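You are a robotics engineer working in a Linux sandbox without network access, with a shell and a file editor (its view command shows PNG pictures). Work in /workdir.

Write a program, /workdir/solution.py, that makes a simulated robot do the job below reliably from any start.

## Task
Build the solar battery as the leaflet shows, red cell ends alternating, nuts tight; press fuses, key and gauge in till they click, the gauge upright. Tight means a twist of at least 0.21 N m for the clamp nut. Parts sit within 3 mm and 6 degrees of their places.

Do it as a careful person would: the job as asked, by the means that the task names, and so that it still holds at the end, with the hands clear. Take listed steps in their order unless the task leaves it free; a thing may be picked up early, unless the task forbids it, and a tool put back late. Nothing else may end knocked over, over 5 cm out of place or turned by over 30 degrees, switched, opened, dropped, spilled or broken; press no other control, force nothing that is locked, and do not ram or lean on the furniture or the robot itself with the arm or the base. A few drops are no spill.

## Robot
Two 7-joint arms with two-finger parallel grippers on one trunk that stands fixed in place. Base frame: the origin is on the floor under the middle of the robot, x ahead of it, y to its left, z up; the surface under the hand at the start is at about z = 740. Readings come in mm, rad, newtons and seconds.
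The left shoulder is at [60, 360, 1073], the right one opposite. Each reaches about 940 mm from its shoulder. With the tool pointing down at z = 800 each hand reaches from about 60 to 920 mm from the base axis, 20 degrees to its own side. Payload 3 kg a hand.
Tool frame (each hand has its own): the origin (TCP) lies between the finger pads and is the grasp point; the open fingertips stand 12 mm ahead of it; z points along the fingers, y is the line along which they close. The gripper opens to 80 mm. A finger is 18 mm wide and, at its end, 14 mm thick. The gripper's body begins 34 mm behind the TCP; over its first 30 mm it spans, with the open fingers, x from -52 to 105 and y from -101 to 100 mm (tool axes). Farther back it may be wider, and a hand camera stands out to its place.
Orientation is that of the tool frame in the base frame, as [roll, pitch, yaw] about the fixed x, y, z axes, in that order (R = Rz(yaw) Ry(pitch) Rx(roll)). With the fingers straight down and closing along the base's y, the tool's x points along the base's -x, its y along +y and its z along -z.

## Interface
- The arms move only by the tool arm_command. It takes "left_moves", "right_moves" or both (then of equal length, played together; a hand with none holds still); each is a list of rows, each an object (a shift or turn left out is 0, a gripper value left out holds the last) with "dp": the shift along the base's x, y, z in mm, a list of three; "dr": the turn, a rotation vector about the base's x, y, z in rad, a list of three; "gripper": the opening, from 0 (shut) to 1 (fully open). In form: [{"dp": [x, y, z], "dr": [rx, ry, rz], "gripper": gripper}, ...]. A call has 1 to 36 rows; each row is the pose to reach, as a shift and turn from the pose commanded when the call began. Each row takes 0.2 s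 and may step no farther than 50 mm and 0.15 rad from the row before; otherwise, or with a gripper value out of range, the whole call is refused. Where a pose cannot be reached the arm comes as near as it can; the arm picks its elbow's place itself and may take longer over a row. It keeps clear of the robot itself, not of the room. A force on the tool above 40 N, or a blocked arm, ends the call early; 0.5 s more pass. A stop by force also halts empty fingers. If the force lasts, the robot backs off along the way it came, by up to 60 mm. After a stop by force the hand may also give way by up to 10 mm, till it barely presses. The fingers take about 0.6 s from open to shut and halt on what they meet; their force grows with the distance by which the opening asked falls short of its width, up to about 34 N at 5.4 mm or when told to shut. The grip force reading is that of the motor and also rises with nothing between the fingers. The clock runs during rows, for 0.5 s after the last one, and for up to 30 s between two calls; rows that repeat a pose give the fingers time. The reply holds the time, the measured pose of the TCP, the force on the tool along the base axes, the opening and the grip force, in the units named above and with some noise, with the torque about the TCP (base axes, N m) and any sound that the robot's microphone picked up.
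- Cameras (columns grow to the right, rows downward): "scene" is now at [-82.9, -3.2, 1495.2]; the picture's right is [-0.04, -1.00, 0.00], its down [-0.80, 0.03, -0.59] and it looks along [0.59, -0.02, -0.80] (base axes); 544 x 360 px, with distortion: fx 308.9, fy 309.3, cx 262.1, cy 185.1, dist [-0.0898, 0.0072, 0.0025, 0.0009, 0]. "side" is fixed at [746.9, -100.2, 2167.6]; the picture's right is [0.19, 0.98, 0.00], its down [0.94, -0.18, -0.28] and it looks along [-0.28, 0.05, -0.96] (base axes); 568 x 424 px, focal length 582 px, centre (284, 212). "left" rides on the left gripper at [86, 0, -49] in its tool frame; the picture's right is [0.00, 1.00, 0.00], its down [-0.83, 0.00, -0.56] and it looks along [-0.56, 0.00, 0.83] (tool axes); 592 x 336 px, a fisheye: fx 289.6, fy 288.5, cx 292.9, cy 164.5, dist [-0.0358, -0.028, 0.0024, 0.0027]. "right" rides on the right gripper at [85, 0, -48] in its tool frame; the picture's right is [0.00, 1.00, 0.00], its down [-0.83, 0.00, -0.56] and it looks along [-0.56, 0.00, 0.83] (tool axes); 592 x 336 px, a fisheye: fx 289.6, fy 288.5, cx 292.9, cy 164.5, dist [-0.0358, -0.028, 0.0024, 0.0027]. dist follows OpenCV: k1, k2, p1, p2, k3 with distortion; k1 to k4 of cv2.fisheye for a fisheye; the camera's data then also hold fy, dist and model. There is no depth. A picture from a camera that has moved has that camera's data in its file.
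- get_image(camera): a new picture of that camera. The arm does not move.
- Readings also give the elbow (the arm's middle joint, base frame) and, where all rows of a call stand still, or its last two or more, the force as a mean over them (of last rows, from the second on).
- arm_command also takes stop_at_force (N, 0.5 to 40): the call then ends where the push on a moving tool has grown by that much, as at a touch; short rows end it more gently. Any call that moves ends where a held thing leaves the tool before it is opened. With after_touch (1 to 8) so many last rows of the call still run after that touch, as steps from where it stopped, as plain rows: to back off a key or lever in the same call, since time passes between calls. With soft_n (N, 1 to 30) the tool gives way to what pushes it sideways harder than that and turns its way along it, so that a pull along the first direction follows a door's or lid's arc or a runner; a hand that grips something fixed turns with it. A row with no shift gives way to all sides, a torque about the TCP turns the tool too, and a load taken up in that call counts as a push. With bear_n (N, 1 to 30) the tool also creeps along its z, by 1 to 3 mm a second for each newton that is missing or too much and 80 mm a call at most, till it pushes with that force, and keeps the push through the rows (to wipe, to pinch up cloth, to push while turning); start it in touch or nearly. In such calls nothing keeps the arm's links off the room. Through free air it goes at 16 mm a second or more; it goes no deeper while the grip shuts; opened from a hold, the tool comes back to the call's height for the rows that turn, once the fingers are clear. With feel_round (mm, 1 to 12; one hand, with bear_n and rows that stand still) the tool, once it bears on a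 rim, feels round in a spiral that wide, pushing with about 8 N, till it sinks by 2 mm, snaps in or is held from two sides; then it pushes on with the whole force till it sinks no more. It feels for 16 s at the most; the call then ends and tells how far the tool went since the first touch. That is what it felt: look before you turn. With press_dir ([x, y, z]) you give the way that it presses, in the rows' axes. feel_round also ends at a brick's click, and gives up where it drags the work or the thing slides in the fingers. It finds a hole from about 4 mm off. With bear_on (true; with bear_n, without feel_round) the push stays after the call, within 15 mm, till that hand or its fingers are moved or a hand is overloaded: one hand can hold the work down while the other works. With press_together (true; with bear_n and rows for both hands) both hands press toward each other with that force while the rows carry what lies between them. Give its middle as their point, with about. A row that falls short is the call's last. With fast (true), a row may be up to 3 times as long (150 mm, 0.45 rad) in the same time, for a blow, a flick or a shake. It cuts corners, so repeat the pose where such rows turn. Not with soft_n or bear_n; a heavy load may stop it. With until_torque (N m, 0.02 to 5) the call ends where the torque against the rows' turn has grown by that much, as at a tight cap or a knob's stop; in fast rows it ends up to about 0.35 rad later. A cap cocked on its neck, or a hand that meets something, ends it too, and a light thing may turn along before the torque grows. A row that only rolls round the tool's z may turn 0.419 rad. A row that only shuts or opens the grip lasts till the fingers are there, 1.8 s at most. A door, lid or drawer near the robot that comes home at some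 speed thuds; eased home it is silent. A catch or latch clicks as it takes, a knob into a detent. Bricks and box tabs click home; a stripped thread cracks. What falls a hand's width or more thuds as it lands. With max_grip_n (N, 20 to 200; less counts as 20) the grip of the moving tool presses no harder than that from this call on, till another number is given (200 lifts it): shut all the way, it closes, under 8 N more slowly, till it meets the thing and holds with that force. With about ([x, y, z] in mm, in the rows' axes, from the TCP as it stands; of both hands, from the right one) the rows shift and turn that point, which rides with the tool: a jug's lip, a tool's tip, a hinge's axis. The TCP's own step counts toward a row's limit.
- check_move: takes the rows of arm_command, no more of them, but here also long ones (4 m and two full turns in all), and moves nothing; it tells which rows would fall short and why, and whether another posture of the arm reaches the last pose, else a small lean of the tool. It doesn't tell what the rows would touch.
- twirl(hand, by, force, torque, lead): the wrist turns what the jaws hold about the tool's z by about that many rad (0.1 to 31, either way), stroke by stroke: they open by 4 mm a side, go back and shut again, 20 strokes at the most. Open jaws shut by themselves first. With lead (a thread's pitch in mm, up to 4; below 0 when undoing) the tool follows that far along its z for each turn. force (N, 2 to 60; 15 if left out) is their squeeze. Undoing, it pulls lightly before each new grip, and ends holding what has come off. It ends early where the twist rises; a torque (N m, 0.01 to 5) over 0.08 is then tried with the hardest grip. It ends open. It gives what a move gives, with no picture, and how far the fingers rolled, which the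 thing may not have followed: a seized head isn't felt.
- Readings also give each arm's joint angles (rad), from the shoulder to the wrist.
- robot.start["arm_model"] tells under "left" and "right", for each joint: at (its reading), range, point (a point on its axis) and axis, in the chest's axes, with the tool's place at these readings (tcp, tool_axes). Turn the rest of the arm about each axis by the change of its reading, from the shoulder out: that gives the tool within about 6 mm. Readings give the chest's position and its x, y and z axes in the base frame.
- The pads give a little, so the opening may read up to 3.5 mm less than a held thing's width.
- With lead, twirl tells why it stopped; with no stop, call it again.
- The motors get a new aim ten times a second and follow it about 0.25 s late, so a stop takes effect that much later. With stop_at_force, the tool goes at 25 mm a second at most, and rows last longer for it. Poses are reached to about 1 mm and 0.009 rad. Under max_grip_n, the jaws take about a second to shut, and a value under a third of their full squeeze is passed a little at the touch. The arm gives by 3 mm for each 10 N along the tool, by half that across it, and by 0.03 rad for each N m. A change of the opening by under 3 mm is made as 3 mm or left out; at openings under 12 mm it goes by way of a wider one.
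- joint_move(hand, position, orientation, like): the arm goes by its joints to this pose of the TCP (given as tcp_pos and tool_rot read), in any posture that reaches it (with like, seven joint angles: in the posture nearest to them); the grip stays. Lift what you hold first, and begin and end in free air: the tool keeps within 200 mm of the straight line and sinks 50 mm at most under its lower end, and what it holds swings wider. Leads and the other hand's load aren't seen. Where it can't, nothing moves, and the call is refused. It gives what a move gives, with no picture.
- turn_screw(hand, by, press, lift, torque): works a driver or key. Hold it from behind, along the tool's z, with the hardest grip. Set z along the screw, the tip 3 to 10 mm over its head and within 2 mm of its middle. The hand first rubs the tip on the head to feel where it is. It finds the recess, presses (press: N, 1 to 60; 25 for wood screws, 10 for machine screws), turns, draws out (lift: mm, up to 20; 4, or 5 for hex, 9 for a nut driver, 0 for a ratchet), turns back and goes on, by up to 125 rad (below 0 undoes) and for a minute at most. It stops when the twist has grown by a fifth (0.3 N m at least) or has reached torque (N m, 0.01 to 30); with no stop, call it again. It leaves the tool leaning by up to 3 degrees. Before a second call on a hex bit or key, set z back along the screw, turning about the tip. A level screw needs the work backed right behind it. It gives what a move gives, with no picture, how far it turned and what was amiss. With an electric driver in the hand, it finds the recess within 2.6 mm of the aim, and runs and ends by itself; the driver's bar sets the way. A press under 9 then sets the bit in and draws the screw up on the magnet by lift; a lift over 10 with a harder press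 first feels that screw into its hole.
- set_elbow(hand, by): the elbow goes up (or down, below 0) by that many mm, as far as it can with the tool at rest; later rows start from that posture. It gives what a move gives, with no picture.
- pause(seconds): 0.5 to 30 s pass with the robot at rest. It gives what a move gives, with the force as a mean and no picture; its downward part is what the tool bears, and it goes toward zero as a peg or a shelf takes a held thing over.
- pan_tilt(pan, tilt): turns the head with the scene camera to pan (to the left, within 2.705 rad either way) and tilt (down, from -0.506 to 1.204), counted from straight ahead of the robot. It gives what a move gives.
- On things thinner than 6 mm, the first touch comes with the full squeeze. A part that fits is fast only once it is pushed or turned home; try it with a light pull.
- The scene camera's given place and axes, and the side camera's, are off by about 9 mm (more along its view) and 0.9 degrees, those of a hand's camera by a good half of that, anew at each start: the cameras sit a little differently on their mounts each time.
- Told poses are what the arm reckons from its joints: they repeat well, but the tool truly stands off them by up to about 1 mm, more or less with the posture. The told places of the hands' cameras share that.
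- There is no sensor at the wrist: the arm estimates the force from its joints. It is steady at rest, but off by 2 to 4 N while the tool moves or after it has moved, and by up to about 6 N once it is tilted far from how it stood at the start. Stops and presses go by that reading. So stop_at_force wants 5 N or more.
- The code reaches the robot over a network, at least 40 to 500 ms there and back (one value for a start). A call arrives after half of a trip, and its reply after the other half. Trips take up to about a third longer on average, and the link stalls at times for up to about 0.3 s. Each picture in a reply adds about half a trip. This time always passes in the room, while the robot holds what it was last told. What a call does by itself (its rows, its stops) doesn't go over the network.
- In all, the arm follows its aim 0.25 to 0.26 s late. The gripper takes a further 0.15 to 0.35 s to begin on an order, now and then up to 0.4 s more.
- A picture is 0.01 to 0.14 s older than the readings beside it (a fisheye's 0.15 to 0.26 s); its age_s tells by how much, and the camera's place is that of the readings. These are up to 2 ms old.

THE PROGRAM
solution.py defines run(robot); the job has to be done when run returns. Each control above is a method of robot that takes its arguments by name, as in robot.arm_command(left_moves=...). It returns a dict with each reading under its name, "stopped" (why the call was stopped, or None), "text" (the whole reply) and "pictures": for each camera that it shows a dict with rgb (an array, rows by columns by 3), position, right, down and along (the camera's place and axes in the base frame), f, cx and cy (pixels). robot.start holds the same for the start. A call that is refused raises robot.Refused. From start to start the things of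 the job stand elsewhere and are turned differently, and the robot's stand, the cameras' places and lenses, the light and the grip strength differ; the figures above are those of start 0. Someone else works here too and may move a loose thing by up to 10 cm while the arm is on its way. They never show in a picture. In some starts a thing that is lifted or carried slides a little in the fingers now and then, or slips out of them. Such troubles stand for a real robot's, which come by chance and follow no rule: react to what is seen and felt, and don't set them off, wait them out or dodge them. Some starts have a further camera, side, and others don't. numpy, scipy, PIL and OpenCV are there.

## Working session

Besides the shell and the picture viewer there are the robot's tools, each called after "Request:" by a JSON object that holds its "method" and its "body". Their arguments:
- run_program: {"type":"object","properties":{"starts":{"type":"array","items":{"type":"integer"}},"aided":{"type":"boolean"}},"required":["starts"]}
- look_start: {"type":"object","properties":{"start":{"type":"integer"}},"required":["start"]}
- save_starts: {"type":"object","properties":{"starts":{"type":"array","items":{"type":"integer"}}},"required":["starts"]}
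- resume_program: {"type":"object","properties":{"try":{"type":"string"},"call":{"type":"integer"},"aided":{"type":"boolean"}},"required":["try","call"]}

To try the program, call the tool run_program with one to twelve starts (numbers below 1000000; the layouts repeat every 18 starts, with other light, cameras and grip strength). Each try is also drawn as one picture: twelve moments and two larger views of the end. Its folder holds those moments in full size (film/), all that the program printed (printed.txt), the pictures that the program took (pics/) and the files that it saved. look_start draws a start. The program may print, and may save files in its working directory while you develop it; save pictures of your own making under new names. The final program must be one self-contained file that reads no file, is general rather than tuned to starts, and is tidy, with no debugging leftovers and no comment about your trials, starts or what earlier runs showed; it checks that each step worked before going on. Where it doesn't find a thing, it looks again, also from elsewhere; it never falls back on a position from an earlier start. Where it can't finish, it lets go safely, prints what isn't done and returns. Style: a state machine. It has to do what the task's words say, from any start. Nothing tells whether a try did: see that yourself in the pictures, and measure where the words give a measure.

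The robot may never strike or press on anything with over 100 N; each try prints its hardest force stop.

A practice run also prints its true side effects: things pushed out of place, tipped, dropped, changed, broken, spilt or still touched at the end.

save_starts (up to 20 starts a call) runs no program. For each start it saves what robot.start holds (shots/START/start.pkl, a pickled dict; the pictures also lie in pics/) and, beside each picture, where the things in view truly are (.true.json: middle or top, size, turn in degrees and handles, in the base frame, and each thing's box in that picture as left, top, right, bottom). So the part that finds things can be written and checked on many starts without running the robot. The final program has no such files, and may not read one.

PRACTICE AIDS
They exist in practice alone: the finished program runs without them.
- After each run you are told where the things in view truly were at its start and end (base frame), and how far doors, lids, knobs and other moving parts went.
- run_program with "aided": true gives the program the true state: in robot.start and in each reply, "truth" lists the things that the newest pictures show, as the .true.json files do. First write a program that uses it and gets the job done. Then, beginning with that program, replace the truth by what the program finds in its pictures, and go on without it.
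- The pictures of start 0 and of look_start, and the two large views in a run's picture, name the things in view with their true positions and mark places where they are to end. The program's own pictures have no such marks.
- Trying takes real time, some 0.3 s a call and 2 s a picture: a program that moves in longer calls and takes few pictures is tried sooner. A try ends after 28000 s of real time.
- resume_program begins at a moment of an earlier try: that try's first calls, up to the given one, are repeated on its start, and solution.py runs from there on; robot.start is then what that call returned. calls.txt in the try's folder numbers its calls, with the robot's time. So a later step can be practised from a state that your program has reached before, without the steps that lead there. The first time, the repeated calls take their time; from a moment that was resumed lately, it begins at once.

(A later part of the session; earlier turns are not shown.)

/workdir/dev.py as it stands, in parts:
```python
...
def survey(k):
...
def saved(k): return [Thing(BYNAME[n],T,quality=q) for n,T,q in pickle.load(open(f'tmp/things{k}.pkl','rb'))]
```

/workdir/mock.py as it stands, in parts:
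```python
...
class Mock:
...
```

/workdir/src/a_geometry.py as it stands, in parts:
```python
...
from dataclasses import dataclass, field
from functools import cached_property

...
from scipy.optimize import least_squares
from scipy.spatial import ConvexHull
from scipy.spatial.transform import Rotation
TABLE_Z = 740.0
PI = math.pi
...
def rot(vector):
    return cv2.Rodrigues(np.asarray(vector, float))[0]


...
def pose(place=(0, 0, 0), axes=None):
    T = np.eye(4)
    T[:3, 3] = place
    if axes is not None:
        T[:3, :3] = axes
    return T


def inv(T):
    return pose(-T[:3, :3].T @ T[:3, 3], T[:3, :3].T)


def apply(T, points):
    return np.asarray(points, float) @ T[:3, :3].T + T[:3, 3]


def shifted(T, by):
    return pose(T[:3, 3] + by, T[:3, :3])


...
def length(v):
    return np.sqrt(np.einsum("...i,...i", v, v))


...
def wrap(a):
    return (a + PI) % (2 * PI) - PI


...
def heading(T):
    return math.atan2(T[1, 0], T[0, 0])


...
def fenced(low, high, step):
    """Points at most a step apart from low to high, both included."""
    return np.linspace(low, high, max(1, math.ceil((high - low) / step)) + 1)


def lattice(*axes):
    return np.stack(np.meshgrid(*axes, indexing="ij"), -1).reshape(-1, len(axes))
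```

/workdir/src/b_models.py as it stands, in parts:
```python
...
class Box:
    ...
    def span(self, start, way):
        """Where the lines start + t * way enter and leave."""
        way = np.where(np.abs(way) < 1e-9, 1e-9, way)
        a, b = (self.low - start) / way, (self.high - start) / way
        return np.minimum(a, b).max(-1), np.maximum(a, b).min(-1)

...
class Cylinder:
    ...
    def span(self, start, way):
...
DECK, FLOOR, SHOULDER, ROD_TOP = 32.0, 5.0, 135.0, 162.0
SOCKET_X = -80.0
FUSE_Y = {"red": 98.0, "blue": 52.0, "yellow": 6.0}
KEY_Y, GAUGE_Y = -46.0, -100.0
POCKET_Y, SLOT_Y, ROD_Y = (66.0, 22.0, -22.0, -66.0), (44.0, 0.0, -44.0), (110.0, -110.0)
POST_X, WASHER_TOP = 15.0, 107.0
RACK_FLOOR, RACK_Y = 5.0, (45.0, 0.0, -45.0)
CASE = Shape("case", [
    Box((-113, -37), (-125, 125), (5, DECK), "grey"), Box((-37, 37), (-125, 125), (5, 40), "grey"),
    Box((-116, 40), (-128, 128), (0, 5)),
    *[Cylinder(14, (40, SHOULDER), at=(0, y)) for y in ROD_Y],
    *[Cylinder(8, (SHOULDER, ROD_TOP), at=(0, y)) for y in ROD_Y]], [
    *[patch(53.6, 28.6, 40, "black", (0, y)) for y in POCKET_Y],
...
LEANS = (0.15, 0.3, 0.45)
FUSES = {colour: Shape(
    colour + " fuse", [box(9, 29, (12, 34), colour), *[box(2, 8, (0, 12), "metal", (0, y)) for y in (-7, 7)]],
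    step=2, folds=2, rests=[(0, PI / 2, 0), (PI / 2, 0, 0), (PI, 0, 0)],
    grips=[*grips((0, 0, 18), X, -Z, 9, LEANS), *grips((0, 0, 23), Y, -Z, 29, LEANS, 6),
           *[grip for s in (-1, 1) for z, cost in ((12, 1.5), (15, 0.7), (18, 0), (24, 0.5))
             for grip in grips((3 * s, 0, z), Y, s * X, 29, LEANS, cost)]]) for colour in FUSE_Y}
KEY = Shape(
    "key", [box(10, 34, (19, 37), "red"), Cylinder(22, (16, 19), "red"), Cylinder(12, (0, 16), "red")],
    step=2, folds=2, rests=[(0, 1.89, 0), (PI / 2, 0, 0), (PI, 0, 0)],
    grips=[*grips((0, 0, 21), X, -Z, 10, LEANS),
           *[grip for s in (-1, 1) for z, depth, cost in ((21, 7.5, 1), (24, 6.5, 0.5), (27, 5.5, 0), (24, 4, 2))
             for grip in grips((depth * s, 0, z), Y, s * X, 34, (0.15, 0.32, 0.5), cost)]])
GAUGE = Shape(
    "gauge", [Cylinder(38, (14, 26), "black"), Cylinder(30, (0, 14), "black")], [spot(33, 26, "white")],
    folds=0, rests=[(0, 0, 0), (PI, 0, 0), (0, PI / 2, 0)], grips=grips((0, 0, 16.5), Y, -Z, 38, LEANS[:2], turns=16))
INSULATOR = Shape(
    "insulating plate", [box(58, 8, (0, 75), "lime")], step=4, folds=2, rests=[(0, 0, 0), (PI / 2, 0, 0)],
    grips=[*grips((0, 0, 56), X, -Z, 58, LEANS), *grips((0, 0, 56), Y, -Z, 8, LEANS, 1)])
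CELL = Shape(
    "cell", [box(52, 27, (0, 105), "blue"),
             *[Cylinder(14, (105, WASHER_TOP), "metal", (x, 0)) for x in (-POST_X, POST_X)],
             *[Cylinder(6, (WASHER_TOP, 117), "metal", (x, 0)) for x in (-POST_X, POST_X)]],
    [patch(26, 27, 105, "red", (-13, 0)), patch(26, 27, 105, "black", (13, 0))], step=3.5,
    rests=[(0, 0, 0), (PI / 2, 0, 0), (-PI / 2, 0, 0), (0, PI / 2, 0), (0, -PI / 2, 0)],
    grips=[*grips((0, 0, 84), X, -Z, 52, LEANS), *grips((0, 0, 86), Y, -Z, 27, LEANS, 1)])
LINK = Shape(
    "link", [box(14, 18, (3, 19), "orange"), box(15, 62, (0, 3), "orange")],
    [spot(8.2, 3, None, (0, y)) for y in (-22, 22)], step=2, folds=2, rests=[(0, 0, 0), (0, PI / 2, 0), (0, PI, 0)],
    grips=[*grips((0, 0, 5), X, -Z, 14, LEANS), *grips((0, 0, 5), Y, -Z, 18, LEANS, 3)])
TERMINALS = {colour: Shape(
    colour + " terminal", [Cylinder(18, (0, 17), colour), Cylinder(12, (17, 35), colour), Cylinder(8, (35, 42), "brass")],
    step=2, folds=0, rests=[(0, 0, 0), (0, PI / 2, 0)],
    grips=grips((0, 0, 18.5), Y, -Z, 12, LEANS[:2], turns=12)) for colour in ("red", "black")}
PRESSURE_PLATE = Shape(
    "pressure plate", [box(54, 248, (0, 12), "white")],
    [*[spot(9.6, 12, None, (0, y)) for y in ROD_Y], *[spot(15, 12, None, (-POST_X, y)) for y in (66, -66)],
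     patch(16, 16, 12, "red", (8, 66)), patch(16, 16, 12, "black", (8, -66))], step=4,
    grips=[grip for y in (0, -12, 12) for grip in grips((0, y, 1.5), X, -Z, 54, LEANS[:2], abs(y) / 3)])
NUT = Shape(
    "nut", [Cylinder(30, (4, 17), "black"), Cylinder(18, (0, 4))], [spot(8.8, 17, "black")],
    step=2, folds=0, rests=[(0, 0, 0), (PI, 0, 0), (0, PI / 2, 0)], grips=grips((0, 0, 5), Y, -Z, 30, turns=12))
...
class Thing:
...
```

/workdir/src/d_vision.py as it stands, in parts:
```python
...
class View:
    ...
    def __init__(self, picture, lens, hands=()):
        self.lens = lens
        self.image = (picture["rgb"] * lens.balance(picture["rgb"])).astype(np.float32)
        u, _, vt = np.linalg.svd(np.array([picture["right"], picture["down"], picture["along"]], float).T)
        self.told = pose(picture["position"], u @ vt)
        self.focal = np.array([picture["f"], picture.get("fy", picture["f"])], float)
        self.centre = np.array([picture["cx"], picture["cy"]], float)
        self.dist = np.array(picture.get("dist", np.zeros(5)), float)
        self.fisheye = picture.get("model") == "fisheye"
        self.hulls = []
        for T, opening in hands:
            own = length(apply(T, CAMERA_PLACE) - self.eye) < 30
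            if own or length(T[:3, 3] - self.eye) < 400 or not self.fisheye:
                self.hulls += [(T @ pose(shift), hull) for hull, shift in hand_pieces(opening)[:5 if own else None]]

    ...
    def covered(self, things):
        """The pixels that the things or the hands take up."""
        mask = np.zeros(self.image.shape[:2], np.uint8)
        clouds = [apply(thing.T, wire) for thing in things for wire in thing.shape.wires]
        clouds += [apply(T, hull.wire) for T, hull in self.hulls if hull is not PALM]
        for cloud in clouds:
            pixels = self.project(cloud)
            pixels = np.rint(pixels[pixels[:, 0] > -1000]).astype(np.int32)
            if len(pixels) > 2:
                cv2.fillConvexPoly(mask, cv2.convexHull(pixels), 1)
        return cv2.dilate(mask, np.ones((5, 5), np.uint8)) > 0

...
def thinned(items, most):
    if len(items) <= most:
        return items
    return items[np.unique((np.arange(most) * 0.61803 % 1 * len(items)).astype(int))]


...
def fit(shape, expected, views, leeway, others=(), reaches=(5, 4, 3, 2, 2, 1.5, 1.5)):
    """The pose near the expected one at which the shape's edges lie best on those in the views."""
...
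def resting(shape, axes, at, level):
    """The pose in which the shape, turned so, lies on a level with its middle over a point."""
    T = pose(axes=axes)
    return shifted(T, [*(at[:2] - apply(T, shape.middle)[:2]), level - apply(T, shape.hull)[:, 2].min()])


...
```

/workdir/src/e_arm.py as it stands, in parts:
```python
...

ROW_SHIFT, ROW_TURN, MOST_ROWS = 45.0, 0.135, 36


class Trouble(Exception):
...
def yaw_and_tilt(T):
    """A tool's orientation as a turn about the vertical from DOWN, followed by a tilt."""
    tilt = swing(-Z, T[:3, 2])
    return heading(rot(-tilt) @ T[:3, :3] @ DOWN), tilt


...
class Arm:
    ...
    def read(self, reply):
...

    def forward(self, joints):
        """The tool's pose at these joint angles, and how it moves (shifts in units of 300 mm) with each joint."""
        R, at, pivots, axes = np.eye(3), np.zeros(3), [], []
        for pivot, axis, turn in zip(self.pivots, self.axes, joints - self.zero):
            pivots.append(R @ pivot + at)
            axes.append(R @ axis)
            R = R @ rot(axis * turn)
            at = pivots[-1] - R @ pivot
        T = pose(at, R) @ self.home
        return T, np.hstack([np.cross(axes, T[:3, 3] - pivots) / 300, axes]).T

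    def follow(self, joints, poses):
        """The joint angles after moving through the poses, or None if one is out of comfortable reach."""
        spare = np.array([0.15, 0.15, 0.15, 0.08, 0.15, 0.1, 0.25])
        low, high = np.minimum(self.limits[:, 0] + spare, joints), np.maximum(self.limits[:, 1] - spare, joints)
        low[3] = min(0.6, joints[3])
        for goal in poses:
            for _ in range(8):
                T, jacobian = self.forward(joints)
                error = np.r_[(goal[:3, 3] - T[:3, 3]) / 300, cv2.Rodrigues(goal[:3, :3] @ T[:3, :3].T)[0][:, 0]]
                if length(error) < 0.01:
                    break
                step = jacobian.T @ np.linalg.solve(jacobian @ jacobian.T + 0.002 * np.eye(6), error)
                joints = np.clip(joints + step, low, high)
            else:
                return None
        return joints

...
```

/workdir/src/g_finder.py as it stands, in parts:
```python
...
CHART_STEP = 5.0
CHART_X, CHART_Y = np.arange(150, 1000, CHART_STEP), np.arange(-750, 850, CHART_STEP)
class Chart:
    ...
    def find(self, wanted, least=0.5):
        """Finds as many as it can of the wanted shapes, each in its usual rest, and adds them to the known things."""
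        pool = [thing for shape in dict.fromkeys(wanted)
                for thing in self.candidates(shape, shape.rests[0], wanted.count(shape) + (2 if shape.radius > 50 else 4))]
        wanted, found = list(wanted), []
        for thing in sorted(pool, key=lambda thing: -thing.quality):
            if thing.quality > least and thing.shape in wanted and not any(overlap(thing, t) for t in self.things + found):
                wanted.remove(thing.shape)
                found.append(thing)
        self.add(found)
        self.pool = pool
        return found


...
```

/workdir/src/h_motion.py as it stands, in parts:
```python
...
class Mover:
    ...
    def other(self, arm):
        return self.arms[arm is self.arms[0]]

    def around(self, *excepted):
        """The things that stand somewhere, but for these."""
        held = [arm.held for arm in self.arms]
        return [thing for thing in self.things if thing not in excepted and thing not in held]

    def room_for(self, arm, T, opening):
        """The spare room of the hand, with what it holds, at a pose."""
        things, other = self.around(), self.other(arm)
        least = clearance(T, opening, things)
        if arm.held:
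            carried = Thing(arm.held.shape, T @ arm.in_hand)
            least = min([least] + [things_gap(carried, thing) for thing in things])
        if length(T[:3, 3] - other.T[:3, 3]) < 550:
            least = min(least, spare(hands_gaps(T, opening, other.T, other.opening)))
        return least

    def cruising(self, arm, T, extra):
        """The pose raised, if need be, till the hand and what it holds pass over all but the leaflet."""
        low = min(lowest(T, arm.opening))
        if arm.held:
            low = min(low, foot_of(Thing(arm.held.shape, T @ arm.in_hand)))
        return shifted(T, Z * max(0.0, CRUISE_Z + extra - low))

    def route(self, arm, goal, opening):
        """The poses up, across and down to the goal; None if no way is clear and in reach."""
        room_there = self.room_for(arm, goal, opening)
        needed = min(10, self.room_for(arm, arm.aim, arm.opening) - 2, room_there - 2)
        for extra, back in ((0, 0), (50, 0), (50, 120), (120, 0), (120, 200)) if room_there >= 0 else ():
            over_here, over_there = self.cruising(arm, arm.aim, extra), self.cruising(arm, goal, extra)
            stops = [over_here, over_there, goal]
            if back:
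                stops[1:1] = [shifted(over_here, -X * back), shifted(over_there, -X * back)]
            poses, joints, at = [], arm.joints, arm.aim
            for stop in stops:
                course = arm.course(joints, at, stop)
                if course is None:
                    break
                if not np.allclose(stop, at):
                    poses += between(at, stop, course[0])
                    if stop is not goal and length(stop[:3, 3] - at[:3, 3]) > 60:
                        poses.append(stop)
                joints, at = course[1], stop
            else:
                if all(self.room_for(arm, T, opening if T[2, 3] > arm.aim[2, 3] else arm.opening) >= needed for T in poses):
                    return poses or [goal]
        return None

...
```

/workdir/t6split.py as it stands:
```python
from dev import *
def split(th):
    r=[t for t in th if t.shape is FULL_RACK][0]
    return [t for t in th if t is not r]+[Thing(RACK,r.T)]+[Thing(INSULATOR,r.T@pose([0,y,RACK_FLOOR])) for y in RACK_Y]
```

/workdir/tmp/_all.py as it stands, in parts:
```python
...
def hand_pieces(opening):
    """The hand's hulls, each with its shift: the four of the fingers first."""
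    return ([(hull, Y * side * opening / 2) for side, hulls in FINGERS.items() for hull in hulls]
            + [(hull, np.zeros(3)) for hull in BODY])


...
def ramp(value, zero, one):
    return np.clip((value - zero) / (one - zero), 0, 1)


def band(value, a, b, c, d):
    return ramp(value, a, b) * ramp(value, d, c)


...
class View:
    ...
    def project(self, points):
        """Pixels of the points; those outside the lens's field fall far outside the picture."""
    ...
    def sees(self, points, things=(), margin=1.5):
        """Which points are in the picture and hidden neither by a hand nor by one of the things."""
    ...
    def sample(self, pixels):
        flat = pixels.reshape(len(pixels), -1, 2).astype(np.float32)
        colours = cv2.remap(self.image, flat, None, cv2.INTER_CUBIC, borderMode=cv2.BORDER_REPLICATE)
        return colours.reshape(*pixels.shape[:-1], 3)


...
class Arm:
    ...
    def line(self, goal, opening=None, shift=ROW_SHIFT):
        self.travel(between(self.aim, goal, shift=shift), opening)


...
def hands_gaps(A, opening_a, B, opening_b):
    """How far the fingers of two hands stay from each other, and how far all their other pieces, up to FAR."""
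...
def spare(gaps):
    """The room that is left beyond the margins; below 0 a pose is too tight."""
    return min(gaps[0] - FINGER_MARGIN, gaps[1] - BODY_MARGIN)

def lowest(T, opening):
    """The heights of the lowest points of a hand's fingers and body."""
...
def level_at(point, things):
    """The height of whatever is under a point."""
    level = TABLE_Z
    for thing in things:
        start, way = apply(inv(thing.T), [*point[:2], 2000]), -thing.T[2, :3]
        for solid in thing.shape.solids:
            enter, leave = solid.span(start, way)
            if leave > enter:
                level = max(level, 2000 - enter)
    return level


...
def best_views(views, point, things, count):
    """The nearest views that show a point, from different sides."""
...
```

View /workdir/tmp/a.png

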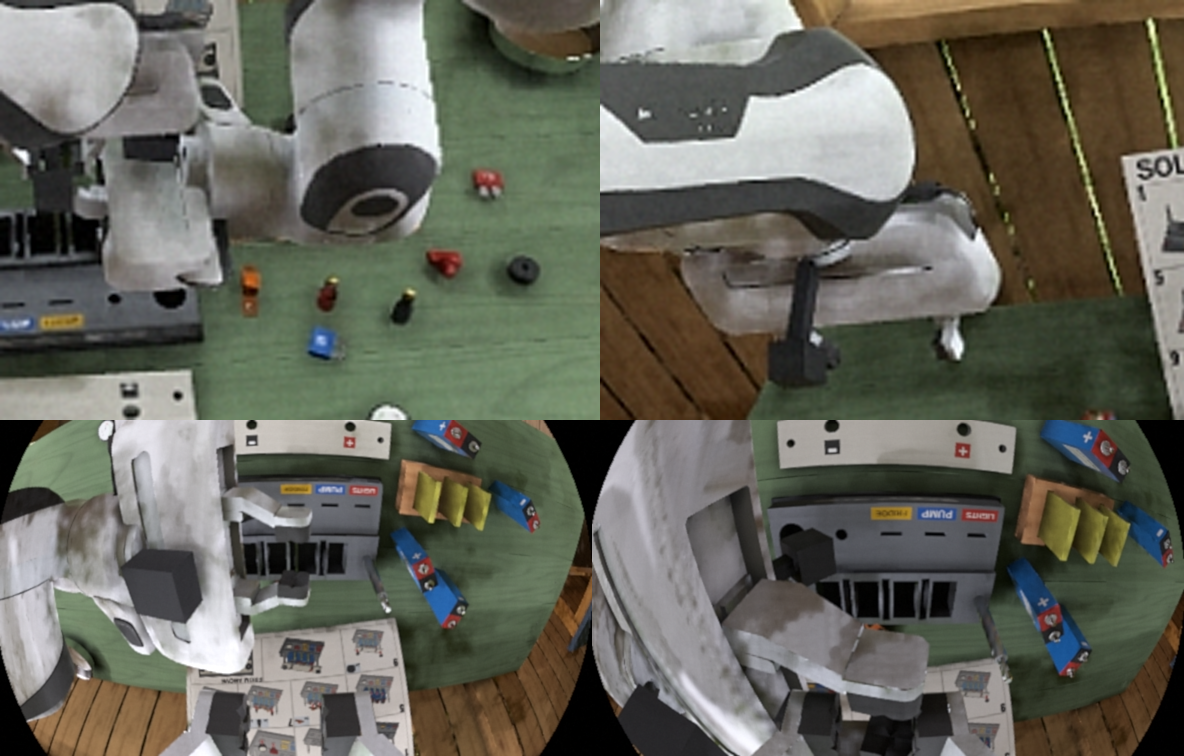

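```bash
cd /workdir; export OMP_NUM_THREADS=1 OPENBLAS_NUM_THREADS=1; mkdir -p old; cp -r src old/src_ctx2
cat > src/c_hand.py <<'E'


# ---------------------------------------------------------------- the hand's own shape, in its tool frame

CAMERA_PLACE, CAMERA_PITCH = np.array([85.5, 0.0, -48.5]), 0.597
CAMERA_AXIS = np.array([-math.sin(CAMERA_PITCH), 0.0, math.cos(CAMERA_PITCH)])
FINGERTIP, FULL_OPENING = 12.0, 80.0
FINGER_MARGIN, BODY_MARGIN = 1.0, 5.0


class Hull:
    """A convex piece of the hand, given by cross sections (z, x from, x to, y from, y to) from the front back.

    side tells which finger it moves with, 0 for none.
    """

    def __init__(self, *sections, side=0):
        self.side, self.margin = side, FINGER_MARGIN if side else BODY_MARGIN
        corners = np.array([(x, y, z) for z, x0, x1, y0, y1 in sections for x in (x0, x1) for y in (y0, y1)], float)
        self.planes = np.unique(ConvexHull(corners).equations.round(5), axis=0)
        self.middle = (corners.min(0) + corners.max(0)) / 2
        self.radius = length(corners - self.middle).max()
        step = 3.5 if side else 9
        rings = [ring for a, b in zip(sections, sections[1:])
                 for ring in np.linspace(a, b, math.ceil(np.abs(np.subtract(a, b)).max() / step) + 1)]
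        points = np.unique(np.vstack([lattice(fenced(*sorted(r[1:3]), step), fenced(*sorted(r[3:]), step), r[:1])
                                      for r in rings]), axis=0)
        self.skin = points[self.distance(points) > -2]

    def distance(self, points):
        return (points @ self.planes[:, :3].T + self.planes[:, 3]).max(-1)

    def hides(self, points, eye, margin):
        height = self.planes[:, :3] @ eye + self.planes[:, 3] - margin
        slope = (points - eye) @ self.planes[:, :3].T
        t = -height / np.where(np.abs(slope) < 1e-9, 1e-9, slope)
        enter, leave = np.where(slope < 0, t, 0).max(1), np.where(slope >= 0, t, 1).min(1)
        return enter < np.minimum(leave, 1)

    def placed(self, T, opening):
        return T @ pose(Y * self.side * opening / 2)


FINGERS = [Hull(*[(z, -x, x, side * y0, side * y1) for z, x, y0, y1 in piece], side=side) for side in (-1, 1) for piece in (
    [(FINGERTIP, 8.5, 0, 13), (-6, 9.5, 0, 13.5)],
    [(-6, 9.5, 6, 13.5), (-23, 10.5, 11, 24.5), (-34, 10.5, 11, 24.5)])]
PALM = Hull((-33, -11, 11, -91, 91), (-48, -15, 15, -102, 102), (-72, -21, 21, -104, 104), (-140, -24, 24, -92, 92))
HAND = [*FINGERS, PALM,
        Hull((-41, -53, -28, -18, 18), (-86, -53, -28, -18, 18)),
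        Hull((-44, 86, 95, -14, 14), (-59, 69, 106, -14, 14), (-76, 72, 90, -14, 14)),
        Hull((-60, 68, 80, -6, 6), (-82, 20, 74, -6, 6), (-94, 20, 34, -6, 6)),
        Hull((-76, -32, 32, -32, 32), (-100, -44, 44, -44, 44), (-200, -46, 46, -46, 46))]
HAND_SKIN = np.vstack([hull.skin for hull in HAND])
HAND_SIDES, HAND_MARGINS = np.vstack([np.tile([hull.side, hull.margin], (len(hull.skin), 1)) for hull in HAND]).T


def hand_points(T, opening):
    return apply(T, HAND_SKIN + np.outer(HAND_SIDES, Y) * opening / 2)
E
cat > src/f_room.py <<'E'


# ---------------------------------------------------------------- room to move

FAR = 20.0


def gap_to(thing, points, margins=0.0):
    """How far the points stay from a thing beyond their margins, up to FAR."""
    local, shape = apply(inv(thing.T), points), thing.shape
    margins = np.broadcast_to(margins, len(points))
    near = np.all(np.abs(local - shape.middle) < shape.high - shape.middle + FAR + margins[:, None], 1)
    return (shape.distance(local[near]) - margins[near]).min(initial=FAR) if near.any() else FAR


def things_gap(a, b):
    if length(a.middle - b.middle) > a.shape.radius + b.shape.radius + FAR:
        return FAR
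    return min(gap_to(q, apply(p.T, p.shape.hull)) for p, q in ((a, b), (b, a)))


def clearance(T, opening, things):
    """The spare room of a hand amid the things and over the table; below 0 the pose is too tight."""
    points = hand_points(T, opening)
    low, high = points.min(0) - FAR, points.max(0) + FAR
    least = min(FAR, (points[:, 2] - TABLE_Z - HAND_MARGINS).min() + 6) if low[2] + FAR > TABLE_Z + 0.5 else -FAR
    for thing in things:
        middle, radius = thing.middle, thing.shape.radius
        if least > -8 and np.all((middle + radius > low) & (middle - radius < high)):
            under = points[:, 2] < middle[2] + radius + FAR
            least = min(least, gap_to(thing, points[under], HAND_MARGINS[under]))
    return least


def hands_clearance(A, opening_a, B, opening_b):
    """The spare room between two hands."""
    points, least = hand_points(A, opening_a), FAR
    for hull in HAND:
        local = apply(inv(hull.placed(B, opening_b)), points)
        near = length(local - hull.middle) < hull.radius + FAR
        least = (hull.distance(local[near]) - np.maximum(HAND_MARGINS[near], hull.margin)).min(initial=least)
    return least


def wrist_clearance(arm, joints, things):
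    """The spare room of an arm's wrist and forearm."""
    points = arm.wrist(joints)
    return min([points[:, 2].min() - TABLE_Z - WRIST_RADIUS] + [gap_to(thing, points, WRIST_RADIUS) for thing in things])


def top_of(thing):
    return apply(thing.T, thing.shape.hull)[:, 2].max()


def foot_of(thing):
    return apply(thing.T, thing.shape.hull)[:, 2].min()


def level_at(point, things):
    """The height of whatever is under a point."""
    level = TABLE_Z
    for thing in things:
        start, way = apply(inv(thing.T), [*point[:2], 2000]), -thing.T[2, :3]
        for solid in thing.shape.solids:
            enter, leave = solid.span(start, way)
            if leave > enter:
                level = max(level, 2000 - enter)
    return level
E
python3 - <<'E'
import re
def sub(f,a,b):
    s=open(f).read(); assert a in s,(f,a); open(f,'w').write(s.replace(a,b))
sub('src/d_vision.py',"self.hulls += [(T @ pose(shift), hull) for hull, shift in hand_pieces(opening)[:5 if own else None]]","self.hulls += [(hull.placed(T, opening), hull) for hull in ([*FINGERS, PALM] if own else HAND)]")
sub('src/d_vision.py',"apply(T, hull.wire) for T","apply(T, hull.skin) for T")
sub('src/e_arm.py','''    def forward(self, joints):
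        """The tool's pose at these joint angles, and how it moves (shifts in units of 300 mm) with each joint."""
''','''    def chain(self, joints):
        """The tool's pose at these joint angles, a point on each joint's axis, and the axes."""
''')
sub('src/e_arm.py','''        T = pose(at, R) @ self.home
        return T, np.hstack([np.cross(axes, T[:3, 3] - pivots) / 300, axes]).T
''','''        return pose(at, R) @ self.home, np.array(pivots), np.array(axes)

    def wrist(self, joints):
        """The middles of balls that hold the wrist and the near half of the forearm."""
        T, pivots, axes = self.chain(joints)
        crank = np.linspace(pivots[5], apply(T, -Z * 215), 3)
        forearm = np.linspace(pivots[5], (pivots[5] + pivots[3]) / 2, 5)
        return np.vstack([crank, forearm + 45 * axes[5], forearm - 45 * axes[5]])
''')
sub('src/e_arm.py','''                T, jacobian = self.forward(joints)
''','''                T, pivots, axes = self.chain(joints)
''')
sub('src/e_arm.py','''                step = jacobian.T''','''                jacobian = np.hstack([np.cross(axes, T[:3, 3] - pivots) / 300, axes]).T
                step = jacobian.T''')
sub('src/e_arm.py',"ROW_SHIFT, ROW_TURN, MOST_ROWS = 45.0, 0.135, 36\n","ROW_SHIFT, ROW_TURN, MOST_ROWS = 45.0, 0.135, 36\nWRIST_RADIUS = 62.0\n")
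sub('src/h_motion.py',"spare(hands_gaps(T, opening, other.T, other.opening))","hands_clearance(T, opening, other.T, other.opening)")
sub('src/h_motion.py',"low = min(lowest(T, arm.opening))","low = hand_points(T, arm.opening)[:, 2].min()")
sub('src/h_motion.py',"""                if all(self.room_for(arm, T, opening if T[2, 3] > arm.aim[2, 3] else arm.opening) >= needed for T in poses):
""","""                if wrist_clearance(arm, joints, self.around()) >= 0 and all(
                        self.room_for(arm, T, opening if T[2, 3] > arm.aim[2, 3] else arm.opening) >= needed for T in poses):
""")
sub('src/g_finder.py',"        self.pool = pool\n","")
sub('src/b_models.py','''    grips=[*grips((0, 0, 56), X, -Z, 58, LEANS), *grips((0, 0, 56), Y, -Z, 8, LEANS, 1)])''',
'''    grips=[*grips((0, 0, 56), X, -Z, 58, LEANS),
           *[grip for x in (0, -18, 18) for grip in grips((x, 0, 56), Y, -Z, 8, LEANS, 1 + abs(x) / 9)]])''')
sub('src/b_models.py','''    grips=[*grips((0, 0, 84), X, -Z, 52, LEANS), *grips((0, 0, 86), Y, -Z, 27, LEANS, 1)])''',
'''    grips=[*grips((0, 0, 84), X, -Z, 52, LEANS),
           *[grip for x in (0, -12, 12) for grip in grips((x, 0, 86), Y, -Z, 27, LEANS, 1 + abs(x) / 3)]])''')
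sub('src/b_models.py','''             for grip in grips((3 * s, 0, z), Y, s * X, 29, LEANS, cost)]])''','''             for grip in grips((3 * s, 0, z), Y, s * X, 29, LEANS, cost)],
           *[grip for s in (-1, 1) for grip in grips((3 * s, 0, 17), Z, s * X, 34, LEANS, 4)]])''')
sub('src/b_models.py','''(0.15, 0.32, 0.5), cost)]])''','''(0.15, 0.32, 0.5), cost)],
           *[grip for s in (-1, 1) for grip in grips((4 * s, 0, 18.5), Z, s * X, 37, LEANS, 6)]])''')
E
cat > src/i_plan.py <<'E'


# ---------------------------------------------------------------- the leaflet's steps, and how to hold each part

@dataclass(eq=False)
class Step:
    """A part's place in the case's frame. entry is the height over that place at which it meets its rim or post."""
    shape: Shape
    place: np.ndarray
    entry: float
    ending: str = "rest"
    part: Thing = None
    troubles: int = 0

    def twins(self):
        """The turns about the upright that leave the step done."""
        count = 1 if self.shape is GAUGE else self.shape.folds or 12
        return [pose(axes=rot(Z * 2 * PI * k / count)) for k in range(count)]


def leaflet_steps():
    washer = FLOOR + WASHER_TOP
    return [
        *[Step(FUSES[colour], pose([SOCKET_X, y, DECK - 12]), 12, "click") for colour, y in FUSE_Y.items()],
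        Step(KEY, pose([SOCKET_X, KEY_Y, DECK - 16]), 16, "click"),
        Step(GAUGE, pose([SOCKET_X, GAUGE_Y, DECK - 14]), 14, "click"),
        *[Step(INSULATOR, pose([0, y, FLOOR]), 40 - FLOOR) for y in SLOT_Y],
        *[Step(CELL, pose([0, y, FLOOR], rot(Z * PI * k)), 40 - FLOOR) for k, y in enumerate(POCKET_Y)],
        *[Step(LINK, pose([POST_X * (-1) ** k, y, washer]), 10) for k, y in enumerate(SLOT_Y)],
        Step(TERMINALS["red"], pose([-POST_X, POCKET_Y[0], washer]), 10),
        Step(TERMINALS["black"], pose([-POST_X, POCKET_Y[3], washer]), 10),
        Step(PRESSURE_PLATE, pose([0, 0, SHOULDER]), ROD_TOP - SHOULDER),
        *[Step(NUT, pose([0, y, SHOULDER + 12]), ROD_TOP - SHOULDER - 12, "screw") for y in ROD_Y]]


@dataclass
class Plan:
    """Who lifts the part and who sets it down at the target. If they differ, it changes hands at the meeting pose."""
    part: Thing
    lifter: Arm
    lift_grip: Grip
    setter: Arm
    set_grip: Grip
    target: np.ndarray
    cost: float
    meeting: np.ndarray = None


LEAST_PLAY, HANDOVER_COST, HANDOVER_Z, HOVER = 2.5, 12.0, 1075.0, 110.0


class Planner:
    """Chooses the arms and grips for taking a part to a target. things are all that stands about, but for the part."""

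    def __init__(self, arms, things):
        self.arms, self.things, self.known = arms, things, {}

    def crowding(self, T, width):
        """The cost of letting the hand down to a pose; infinite if it doesn't fit."""
        key = (*np.round(T[:3].ravel(), 2) + 0.0, width)
        if key not in self.known:
            room = FAR if T[2, 2] < -0.8 else -FAR
            for up in (0, 60):
                if room >= 0:
                    room = min(room, clearance(shifted(T, Z * up), width + 2 * LEAST_PLAY, self.things))
            self.known[key] = max(0.0, 6 - room) ** 2 / 5 if room >= 0 else math.inf
        return self.known[key]

    def reaches(self, arm, T):
        """Whether the arm gets down to a pose from over it."""
        key = (*np.round(T[:3].ravel(), 2) + 0.0, arm)
        if key not in self.known:
            course = arm.course(*arm.ready, shifted(T, Z * HOVER)) if stretch(arm, T) < 12 else None
            joints = arm.follow(course[1], [shifted(T, Z * HOVER / 2), T]) if course else None
            self.known[key] = joints is not None and wrist_clearance(arm, joints, self.things) >= 0
        return self.known[key]

    def holds(self, T, grips):
        """The ways for a hand to be at a part in this pose, as (cost, arm, grip)."""
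        options = [(self.crowding(T @ grip.T, grip.width), grip) for grip in grips]
        return [(cost + grip.cost / 2 + stretch(arm, T @ grip.T), arm, grip)
                for cost, grip in options if cost < math.inf for arm in self.arms]

    def liftable(self, part):
        options = sorted(self.holds(part.T, part.shape.grips), key=lambda option: option[0])
        return any(self.reaches(arm, part.T @ grip.T) for _, arm, grip in options)

    def plan(self, part, targets, handing=True):
        """The cheapest plan that is in reach, or None."""
        lifts = self.holds(part.T, part.shape.grips)
        grips = part.shape.grips if handing else list({grip: None for _, _, grip in lifts})
        plans = [Plan(part, lifter, first, setter, second, target, lift_cost + cost + HANDOVER_COST * (lifter is not setter))
                 for target in targets for cost, setter, second in self.holds(target, grips)
                 for lift_cost, lifter, first in lifts
                 if (first is second if lifter is setter else handing and abs(first.T[2, 2]) < 0.6)]
        for plan in sorted(plans, key=lambda plan: plan.cost):
            if (self.reaches(plan.lifter, part.T @ plan.lift_grip.T) and self.reaches(plan.setter, plan.target @ plan.set_grip.T)
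                    and (plan.lifter is plan.setter or self.meet(plan))):
                return plan
        return None

    def meet(self, plan):
        """Finds a pose at which the part can go from the lifter's grip to the setter's. Tells whether there is one."""
        first, second = plan.lift_grip, plan.set_grip
        key = (plan.lifter, first, second)
        if key not in self.known:
            self.known[key] = None
            for x, bearing in itertools.product((430, 500, 370), (1.2, 0.8, 1.57, 0.4)) if can_pass(first, second) else ():
                turn = -plan.lifter.side * bearing - math.atan2(first.T[1, 2], first.T[0, 2])
                T = shifted(pose([x, 0, HANDOVER_Z], rot(Z * turn)), -Z * first.T[2, 3])
                if plan.lifter.course(*plan.lifter.ready, T @ first.T) and self.reaches(plan.setter, T @ second.T):
                    self.known[key] = T
                    break
        plan.meeting = self.known[key]
        return plan.meeting is not None

    def aside(self, part, on_table, wanted=lambda T: True):
        """A plan that takes the part to an open place on the table that is wanted there, or None."""
        if self.liftable(part):
            for T in open_places(part, self.things, on_table):
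                plan = self.plan(part, [T], handing=False)
                if plan and wanted(T):
                    return plan
        return None


@cache
def can_pass(first, second):
    """Whether a second hand can come down on a part that a first one holds, and the first one draw back."""
    ways = itertools.chain(
        ((first.T, first.width, shifted(second.T, Z * up), second.width + 8) for up in (0, 15, 35)),
        ((first.T @ pose(-Z * back), first.width + 8, second.T, second.width) for back in (0, 15, 35)))
    return all(hands_clearance(*way) >= 0 for way in ways)


def stretch(arm, T):
    """The cost of a tool pose for an arm: far out or close in, and with the wrist wound far round."""
    out = T[:2, 3] - 200 * T[:2, 2] - arm.pivots[0, :2]
    wound = abs(wrap(yaw_and_tilt(T)[0] - math.atan2(out[1], out[0]) + 0.75 * arm.side))
    return ((length(out) - 520) / 170) ** 2 + max(0.0, wound - 1.6) ** 2


def open_places(part, things, on_table, count=120):
    """Poses on the table for the part, lying as it does now: the roomiest and nearest first."""
    grid = lattice(CHART_X, CHART_Y, [TABLE_Z])
    room = ndimage.distance_transform_edt(on_table.reshape(len(CHART_X), -1)).ravel() * CHART_STEP - 10
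    for thing in things:
        outline = cKDTree(apply(thing.T, thinned(thing.shape.hull, 1500))[:, :2])
        keep_off = 60 if thing.shape is CASE else 30 * (top_of(thing) > TABLE_Z + 45)
        room = np.minimum(room, outline.query(grid[:, :2], distance_upper_bound=160)[0] - keep_off)
    room = room.reshape(len(CHART_X), -1)
    spots, places = lattice(np.arange(260, 760, 20), np.arange(-600, 700, 20)), []
    effort = length(spots - part.middle[:2]) / 30 + length(spots - [450, 0]) / 25
    for turn in np.arange(-3, 5) * PI / 4 - wrap(4 * heading(part.T)) / 4 * (part.T[2, 2] > 0.9):
        T = resting(part.shape, rot(Z * turn) @ part.T[:3, :3], np.zeros(3), TABLE_Z)
        cells = (spots[:, None] + apply(T, thinned(part.shape.hull, 80))[:, :2] - grid[0, :2]) / CHART_STEP
        least = ndimage.map_coordinates(room, np.moveaxis(cells, -1, 0), order=1).min(1)
        merit = np.where(least > 8, np.minimum(least, 45) - effort - abs(turn), -np.inf)
        while merit.max() > -np.inf:
            places.append((merit.max(), shifted(T, [*spots[merit.argmax()], 0])))
            merit[length(spots - spots[merit.argmax()]) < 70] = -np.inf
    return [T for _, T in sorted(places, key=lambda place: -place[0])[:count]]


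def next_plan(arms, things, steps, case, on_table):
    """The plan for the first of the steps, or else one that moves a part aside to make it possible; None if neither."""
    step, loose = steps[0], [thing for thing in things if thing.shape.grips and not thing.fitted]
    targets = [case.T @ step.place @ twin for twin in step.twins()]

    def planner(*without, more=()):
        return Planner(arms, [thing for thing in things if thing not in without] + list(more))

    def freeing(part, blockers, wanted=lambda T: True):
        """Moves the part aside, or else the nearest of the things that may be in its way."""
        plan = planner(part).aside(part, on_table, wanted)
        near = sorted((thing for thing in blockers if thing is not part), key=lambda thing: things_gap(thing, part) + length(thing.middle - part.middle))
        for k in range(0 if plan else min(4, len(near))):
            if planner(part, *near[:k + 1]).liftable(part) and (k == 0 or not planner(part, *near[:k]).liftable(part)):
                return freeing(near[k], [thing for thing in near if thing is not near[k]])
        return plan

    ghost = Thing(step.shape, targets[0])
    for later in loose:
        if later.shape is not step.shape and length(later.middle - ghost.middle) < later.shape.radius + 170:
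            if not planner(*loose, more=[ghost]).liftable(later) and (plan := freeing(later, loose)):
                return plan

    parts = [thing for thing in loose if thing.shape is step.shape]
    plans = [plan for part in parts if (plan := planner(part).plan(part, targets))]
    if plans:
        return min(plans, key=lambda plan: plan.cost)
    for part in parts:
        own = planner(part)
        if plan := freeing(part, loose, lambda T: own.plan(Thing(part.shape, T), targets)):
            return plan
    for blocker in sorted(loose, key=lambda thing: length(thing.middle - ghost.middle)):
        if top_of(blocker) > TABLE_Z + 40 and length(blocker.middle - ghost.middle) < 170 and (plan := freeing(blocker, loose)):
            return plan
    return None
E
sed -i 's/from functools import cached_property/from functools import cache, cached_property/; s/from scipy.spatial import ConvexHull/from scipy.spatial import ConvexHull, cKDTree/' src/a_geometry.py
cat > t6.py <<'E'
from t6split import *
from mock import Mock
def gd(g): return f"w{g.width} p{g.T[:3,3].round(0)} z{g.T[:3,2].round(2)} x{g.T[:3,0].round(1)}"
verbose=len(sys.argv)==2
g=lattice(CHART_X,CHART_Y); on_table=(g[:,0]>240)&(g[:,0]<950)&(g[:,1]>-600)&(g[:,1]<700)
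for k in map(int,sys.argv[1:]):
    th=split(saved(k)); m=Mock(k,globals()); arms=[Arm(m,'right'),Arm(m,'left')]; case=th[0]; out=''; steps=leaflet_steps(); T0=time.time(); moves=0
    while steps:
        st=steps[0]; parts=[t for t in th if t.shape is st.shape and not t.fitted]; t0=time.time()
        if not parts: out+=' [%s missing]'%st.shape.name; steps.pop(0); continue
        p=next_plan(arms,th,steps,case,on_table) if moves<5 else None
        if p is None:
            P=Planner(arms,[t for t in th if t is not parts[0]])
            out+=f' [NO PLAN {st.shape.name} lifts {len(P.holds(parts[0].T,st.shape.grips))//2} {P.liftable(parts[0])} at {parts[0].middle}]'; part=parts[0]; part.T=case.T@st.place
        else:
            part=p.part; P=Planner(arms,[t for t in th if t is not part]); final=length(p.target[:3,3]-(case.T@st.place)[:3,3])<1
            c=(P.crowding(part.T@p.lift_grip.T,p.lift_grip.width),P.crowding(p.target@p.set_grip.T,p.set_grip.width))
            out+=' '+p.lifter.name[0]+('>' if p.meeting is not None else '')+('' if final else f'({part.shape.name})')
            if verbose: print(part.shape.name,p.lifter.name,gd(p.lift_grip),'' if p.meeting is None else '> '+gd(p.set_grip),'yaw %.1f'%yaw_and_tilt(p.target@p.set_grip.T)[0],np.round(c,1),round(time.time()-t0,1),'' if final else ('ASIDE',part.middle,p.target[:3,3]))
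            part.T=p.target
            if not final: moves+=1; continue
        part.fitted=True; steps.pop(0); moves=0
    print(k,out,round(time.time()-T0),flush=True)
E
python3 -c "
from dev import *
print(len(HAND_SKIN),[len(h.skin) for h in HAND])"; timeout 500 python3 t6.py 0
```

```text
2776 [163, 219, 163, 219, 902, 96, 73, 148, 793]
red fuse right w29 p[-11.   0.  14.] z[0.96 0.   0.3 ] x[ 0.3  0.  -1. ] > w9 p[ 0. -1. 33.] z[ 0.    0.43 -0.9 ] x[-0.   0.9  0.4] yaw -1.6 [0.  0.2] 1.1 
blue fuse right w29 p[-11.   0.  17.] z[0.96 0.   0.3 ] x[ 0.3  0.  -1. ] > w9 p[ 0.  0. 30.] z[ 0.  0. -1.] x[-0.  1.  0.] yaw -1.6 [0.  0.2] 0.9 
pressure plate left w54 p[ 0.  0. 14.] z[ 0.  0. -1.] x[-0.  1.  0.]  yaw 3.1 [0. 0.] 0.4 ('ASIDE', array([343.05,  13.53, 746.19]), array([640.  , 380.  , 740.01]))
yellow fuse right w29 p[-11.   0.  17.] z[0.96 0.   0.3 ] x[ 0.3  0.  -1. ] > w9 p[ 0.  0. 30.] z[ 0.  0. -1.] x[-0.  1.  0.] yaw -1.6 [0.  0.2] 1.1 
key right w34 p[-8.  0. 23.] z[0.95 0.   0.31] x[ 0.3  0.  -0.9] > w10 p[ 0.  0. 33.] z[ 0.  0. -1.] x[-0.  1.  0.] yaw -1.6 [0.  0.8] 0.4 
gauge left w38 p[ 0.  0. 28.] z[ 0.  0. -1.] x[-0.7  0.7  0. ]  yaw -0.8 [0.  4.1] 0.5 
insulating plate right w58 p[ 0. -0. 69.] z[-0.    0.15 -0.99] x[ 0.  -1.  -0.1]  yaw 1.6 [0. 0.] 0.9 
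insulating plate left w58 p[-0.  1. 71.] z[ 0.   -0.43 -0.9 ] x[ 0.  -0.9  0.4]  yaw -1.6 [0. 0.] 0.7 
insulating plate left w8 p[ 0.  0. 69.] z[-0.15  0.   -0.99] x[-1.   0.   0.1]  yaw -1.6 [0.4 0. ] 1.0 ('ASIDE', array([413.23, 185.33, 782.67]), array([299.99, -60.  , 740.  ]))
insulating plate left w58 p[ 0.  0. 69.] z[ 0.   -0.15 -0.99] x[ 0.   1.  -0.1]  yaw -1.6 [0. 0.] 0.4 
cell left w52 p[ 0. -0. 97.] z[ 0.    0.15 -0.99] x[-0.   1.   0.1]  yaw -1.6 [0. 0.] 1.0 
cell right w52 p[ 0.  0. 96.] z[ 0.  0. -1.] x[-0.  1.  0.]  yaw 1.6 [0. 0.] 0.7 
cell left w52 p[ 0.  0. 96.] z[ 0.  0. -1.] x[-0.  1.  0.]  yaw -1.6 [0.2 0. ] 0.6 
link right w18 p[-0.  0. 18.] z[ 0.15  0.   -0.99] x[-1.   0.  -0.1]  yaw 2.4 [3.9 0. ] 0.4 ('ASIDE', array([606.3 ,  -8.08, 749.42]), array([540., 260., 740.]))
cell right w52 p[ 0.  0. 96.] z[ 0.  0. -1.] x[-0.  1.  0.]  yaw 1.6 [0.  2.5] 0.3 
link left w14 p[ 0.  0. 17.] z[ 0.  0. -1.] x[ 0. -1.  0.]  yaw -1.6 [0. 0.] 0.4 
link right w14 p[ 0.  0. 17.] z[ 0.  0. -1.] x[-0.  1.  0.]  yaw 1.6 [0.  0.9] 0.3 
link right w14 p[-0.  0. 18.] z[ 0.   -0.15 -0.99] x[ 0.  -1.   0.1]  yaw 1.6 [6.7 0.1] 0.1 
red terminal right w12 p[ 0.  0. 30.] z[ 0.  0. -1.] x[-1.  0.  0.]  yaw 0.0 [0. 0.] 0.4 
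black terminal right w12 p[ 0.  0. 30.] z[ 0.  0. -1.] x[-1.  0.  0.]  yaw 0.0 [0. 0.] 0.3 
pressure plate left w54 p[ 0.  0. 14.] z[ 0.  0. -1.] x[-0.  1.  0.]  yaw -1.6 [0. 0.] 0.1 
nut right w30 p[ 0.  0. 17.] z[ 0.  0. -1.] x[-0.5 -0.9 -0. ]  yaw 1.0 [0.  0.8] 0.1 
nut right w30 p[ 0.  0. 17.] z[ 0.  0. -1.] x[-1.  0.  0.]  yaw 0.0 [0.  0.8] 0.1 
0  r> r> l(pressure plate) r> r> l r l l(insulating plate) l l r l r(link) r l r r r r l r r 12
```

```bash
cd /workdir; export OMP_NUM_THREADS=1 OPENBLAS_NUM_THREADS=1; (timeout 550 python3 t6.py 1 2 3 4 5 > tmp/o1.txt &  timeout 550 python3 t6.py 6 8 11 14 16 > tmp/o2.txt; wait); cat tmp/o1.txt tmp/o2.txt
```

```text
1  r> r> r> r> r l l l l l l r r r r l r l l r 11
2  [red fuse missing] r(blue fuse) r> r> r> r r r r l l l r r r r r l r l l 13
3  r> l> l> r> r l l l l l l l r r r l l l r r 13
4  r> r> l> r(pressure plate) l(key) r> r l l l l l l l l r l r l l l r 11
5  r> r> l> r> l l l l(insulating plate) l l l l(red terminal) l r l r l l l l l r 13
6  r> r> l(pressure plate) r> [NO PLAN key lifts 0 False at [ 618.84 -150.2   750.58]] l l l l l r l l(cell) r r r r(link) r r r r l r 10
8  r> r> r> r> l l l l l r l r l l r l l r l r 13
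11  r> r> [NO PLAN yellow fuse lifts 0 False at [508.23 -25.82 744.4 ]] r(pressure plate) l> l l l l l l l r l l l l l r r r 11
14  r> l(insulating plate) [NO PLAN blue fuse lifts 0 False at [594.36 -76.55 744.54]] l> [NO PLAN key lifts 0 False at [ 798.75 -207.99  750.59]] r l l r l l l l l r r l l l l r 12
16  r> r> l> r> r l l l l l l l(cell) r r r r r r l r(nut) l r 13
```

```bash
cd /workdir; export OMP_NUM_THREADS=1 OPENBLAS_NUM_THREADS=1; cat > t9.py <<'E'
from dev import *
rows=[]
for k in (0,1,3,4,6,14):
    s,V,views,case=survey(k); th=saved(k); g=[t for t in th if t.shape is GAUGE][0]
    vs=best_views(views,g.middle,[t for t in th if t is not g],3); row=[]
    P=apply(g.T,lattice(np.linspace(22,-22,132),np.linspace(22,-22,132),[26]))
    for v in vs: row.append(np.clip(v.sample(v.project(P).reshape(132,132,2)),0,255).astype(np.uint8))
    while len(row)<3: row.append(row[0]*0)
    rows.append(np.vstack(row))
cv2.imwrite('tmp/a.png',np.hstack(rows)[...,::-1])
E
python3 t9.py
```

```text
(no output)
```

View /workdir/tmp/a.png

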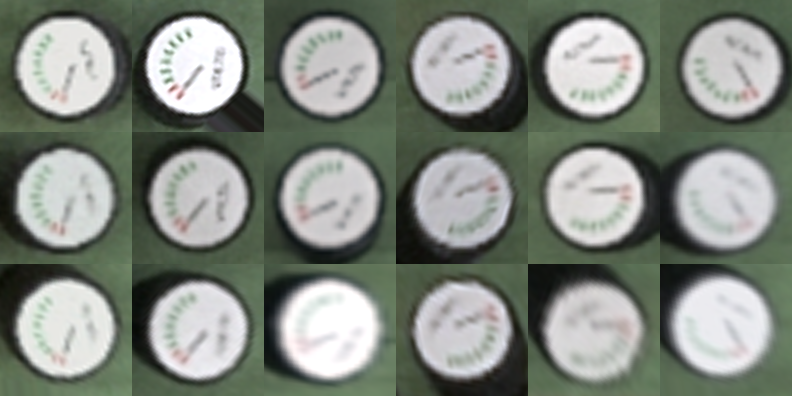

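```bash
cd /workdir; export OMP_NUM_THREADS=1 OPENBLAS_NUM_THREADS=1; cat >> src/g_finder.py <<'E'


def dial_upward(T, views, things):
    """The gauge's pose turned so that x points up its dial: to the middle of the scale, away from the lettering."""
    turns, radii = np.arange(180) * PI / 90, np.arange(3, 15.1, 1.0)
    bearing, radius = np.meshgrid(wrap(turns), radii, indexing="ij")
    x, y = radius * np.cos(bearing), radius * np.sin(bearing)
    scale = band(radius, 10.5, 12, 14.5, 16) * ramp(np.abs(bearing), 1.2, 1.0) * 0.5
    red = ramp(bearing, 0.55, 0.75)
    black = (ramp(radius * np.abs(wrap(bearing - NEEDLE)), 1.4, 0.2) * (radius < 12)
             + 0.4 * band(x, -10.5, -9, -6.5, -5) * ramp(np.abs(y), 8.5, 7))
    ink = black[..., None] + scale[..., None] * np.stack([1 - red, 0.4 + 0.6 * red, np.ones_like(red)], -1)
    points, score = apply(T, np.stack([x, y, np.full(x.shape, 26.0)], -1).reshape(-1, 3)), np.zeros(len(turns))
    for view in views:
        seen = view.sees(points, things).reshape(x.shape)
        if seen.mean() > 0.6:
            face = view.sample(view.project(points).reshape(*x.shape, 2))
            dark = 1 - face / np.percentile(face[seen], 80, axis=0)
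            dark = (dark - dark[seen].mean(0)) * (seen * radius)[..., None] / length(view.eye - T[:3, 3]) ** 2
            score += [np.sum(np.roll(ink, k, 0) * dark) for k in range(len(turns))]
    return T @ pose(axes=rot(Z * turns[score.argmax()]))
E
sed -i 's/^POST_X, WASHER_TOP = 15.0, 107.0/POST_X, WASHER_TOP = 15.0, 107.0\nNEEDLE = 0.92/' src/b_models.py
cat > t9.py <<'E'
from dev import *
ims=[]
for k in (0,1,3,4,6,14,2,5,8,11,16):
    s,V,views,case=survey(k); th=saved(k); g=[t for t in th if t.shape is GAUGE][0]; o=[t for t in th if t is not g]
    vs=best_views(views,g.middle,o,3)
    print(k,[round(np.degrees(heading(dial_upward(g.T,[v],o)))) for v in vs],round(np.degrees(heading(dial_upward(g.T,vs,o)))))
    P=apply(dial_upward(g.T,vs,o),lattice(np.linspace(22,-22,440),np.linspace(22,-22,440),[26]))
    ims.append(np.clip(vs[0].sample(vs[0].project(P).reshape(440,440,2)),0,255))
a=np.mean(ims,0); a=np.clip((a-100)*2.2,0,255).astype(np.uint8).copy()
for d in range(-60,61,30):
    cv2.line(a,(220-int(170*np.sin(np.radians(d))),220-int(170*np.cos(np.radians(d)))),(220-int(200*np.sin(np.radians(d))),220-int(200*np.cos(np.radians(d)))),(255,0,255))
cv2.line(a,(100,295),(340,295),(255,0,255))
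cv2.imwrite('tmp/a.png',np.hstack([a,ims[1].astype(np.uint8)])[...,::-1])
E
python3 t9.py
```

```text
0 [126, 122, 124] 124
1 [96, 104, 104] 98
3 [80, 76, 72] 78
4 [-106, -112, -108] -108
6 [-128, -124, -136] -128
14 [72, 168, -134] 72
2 [-36, -36, -34] -36
5 [-6, -10, -46] -8
8 [102, -178, -168] -168
11 [-176, -178, 176] 180
16 [-150, -164, -38] -10
```

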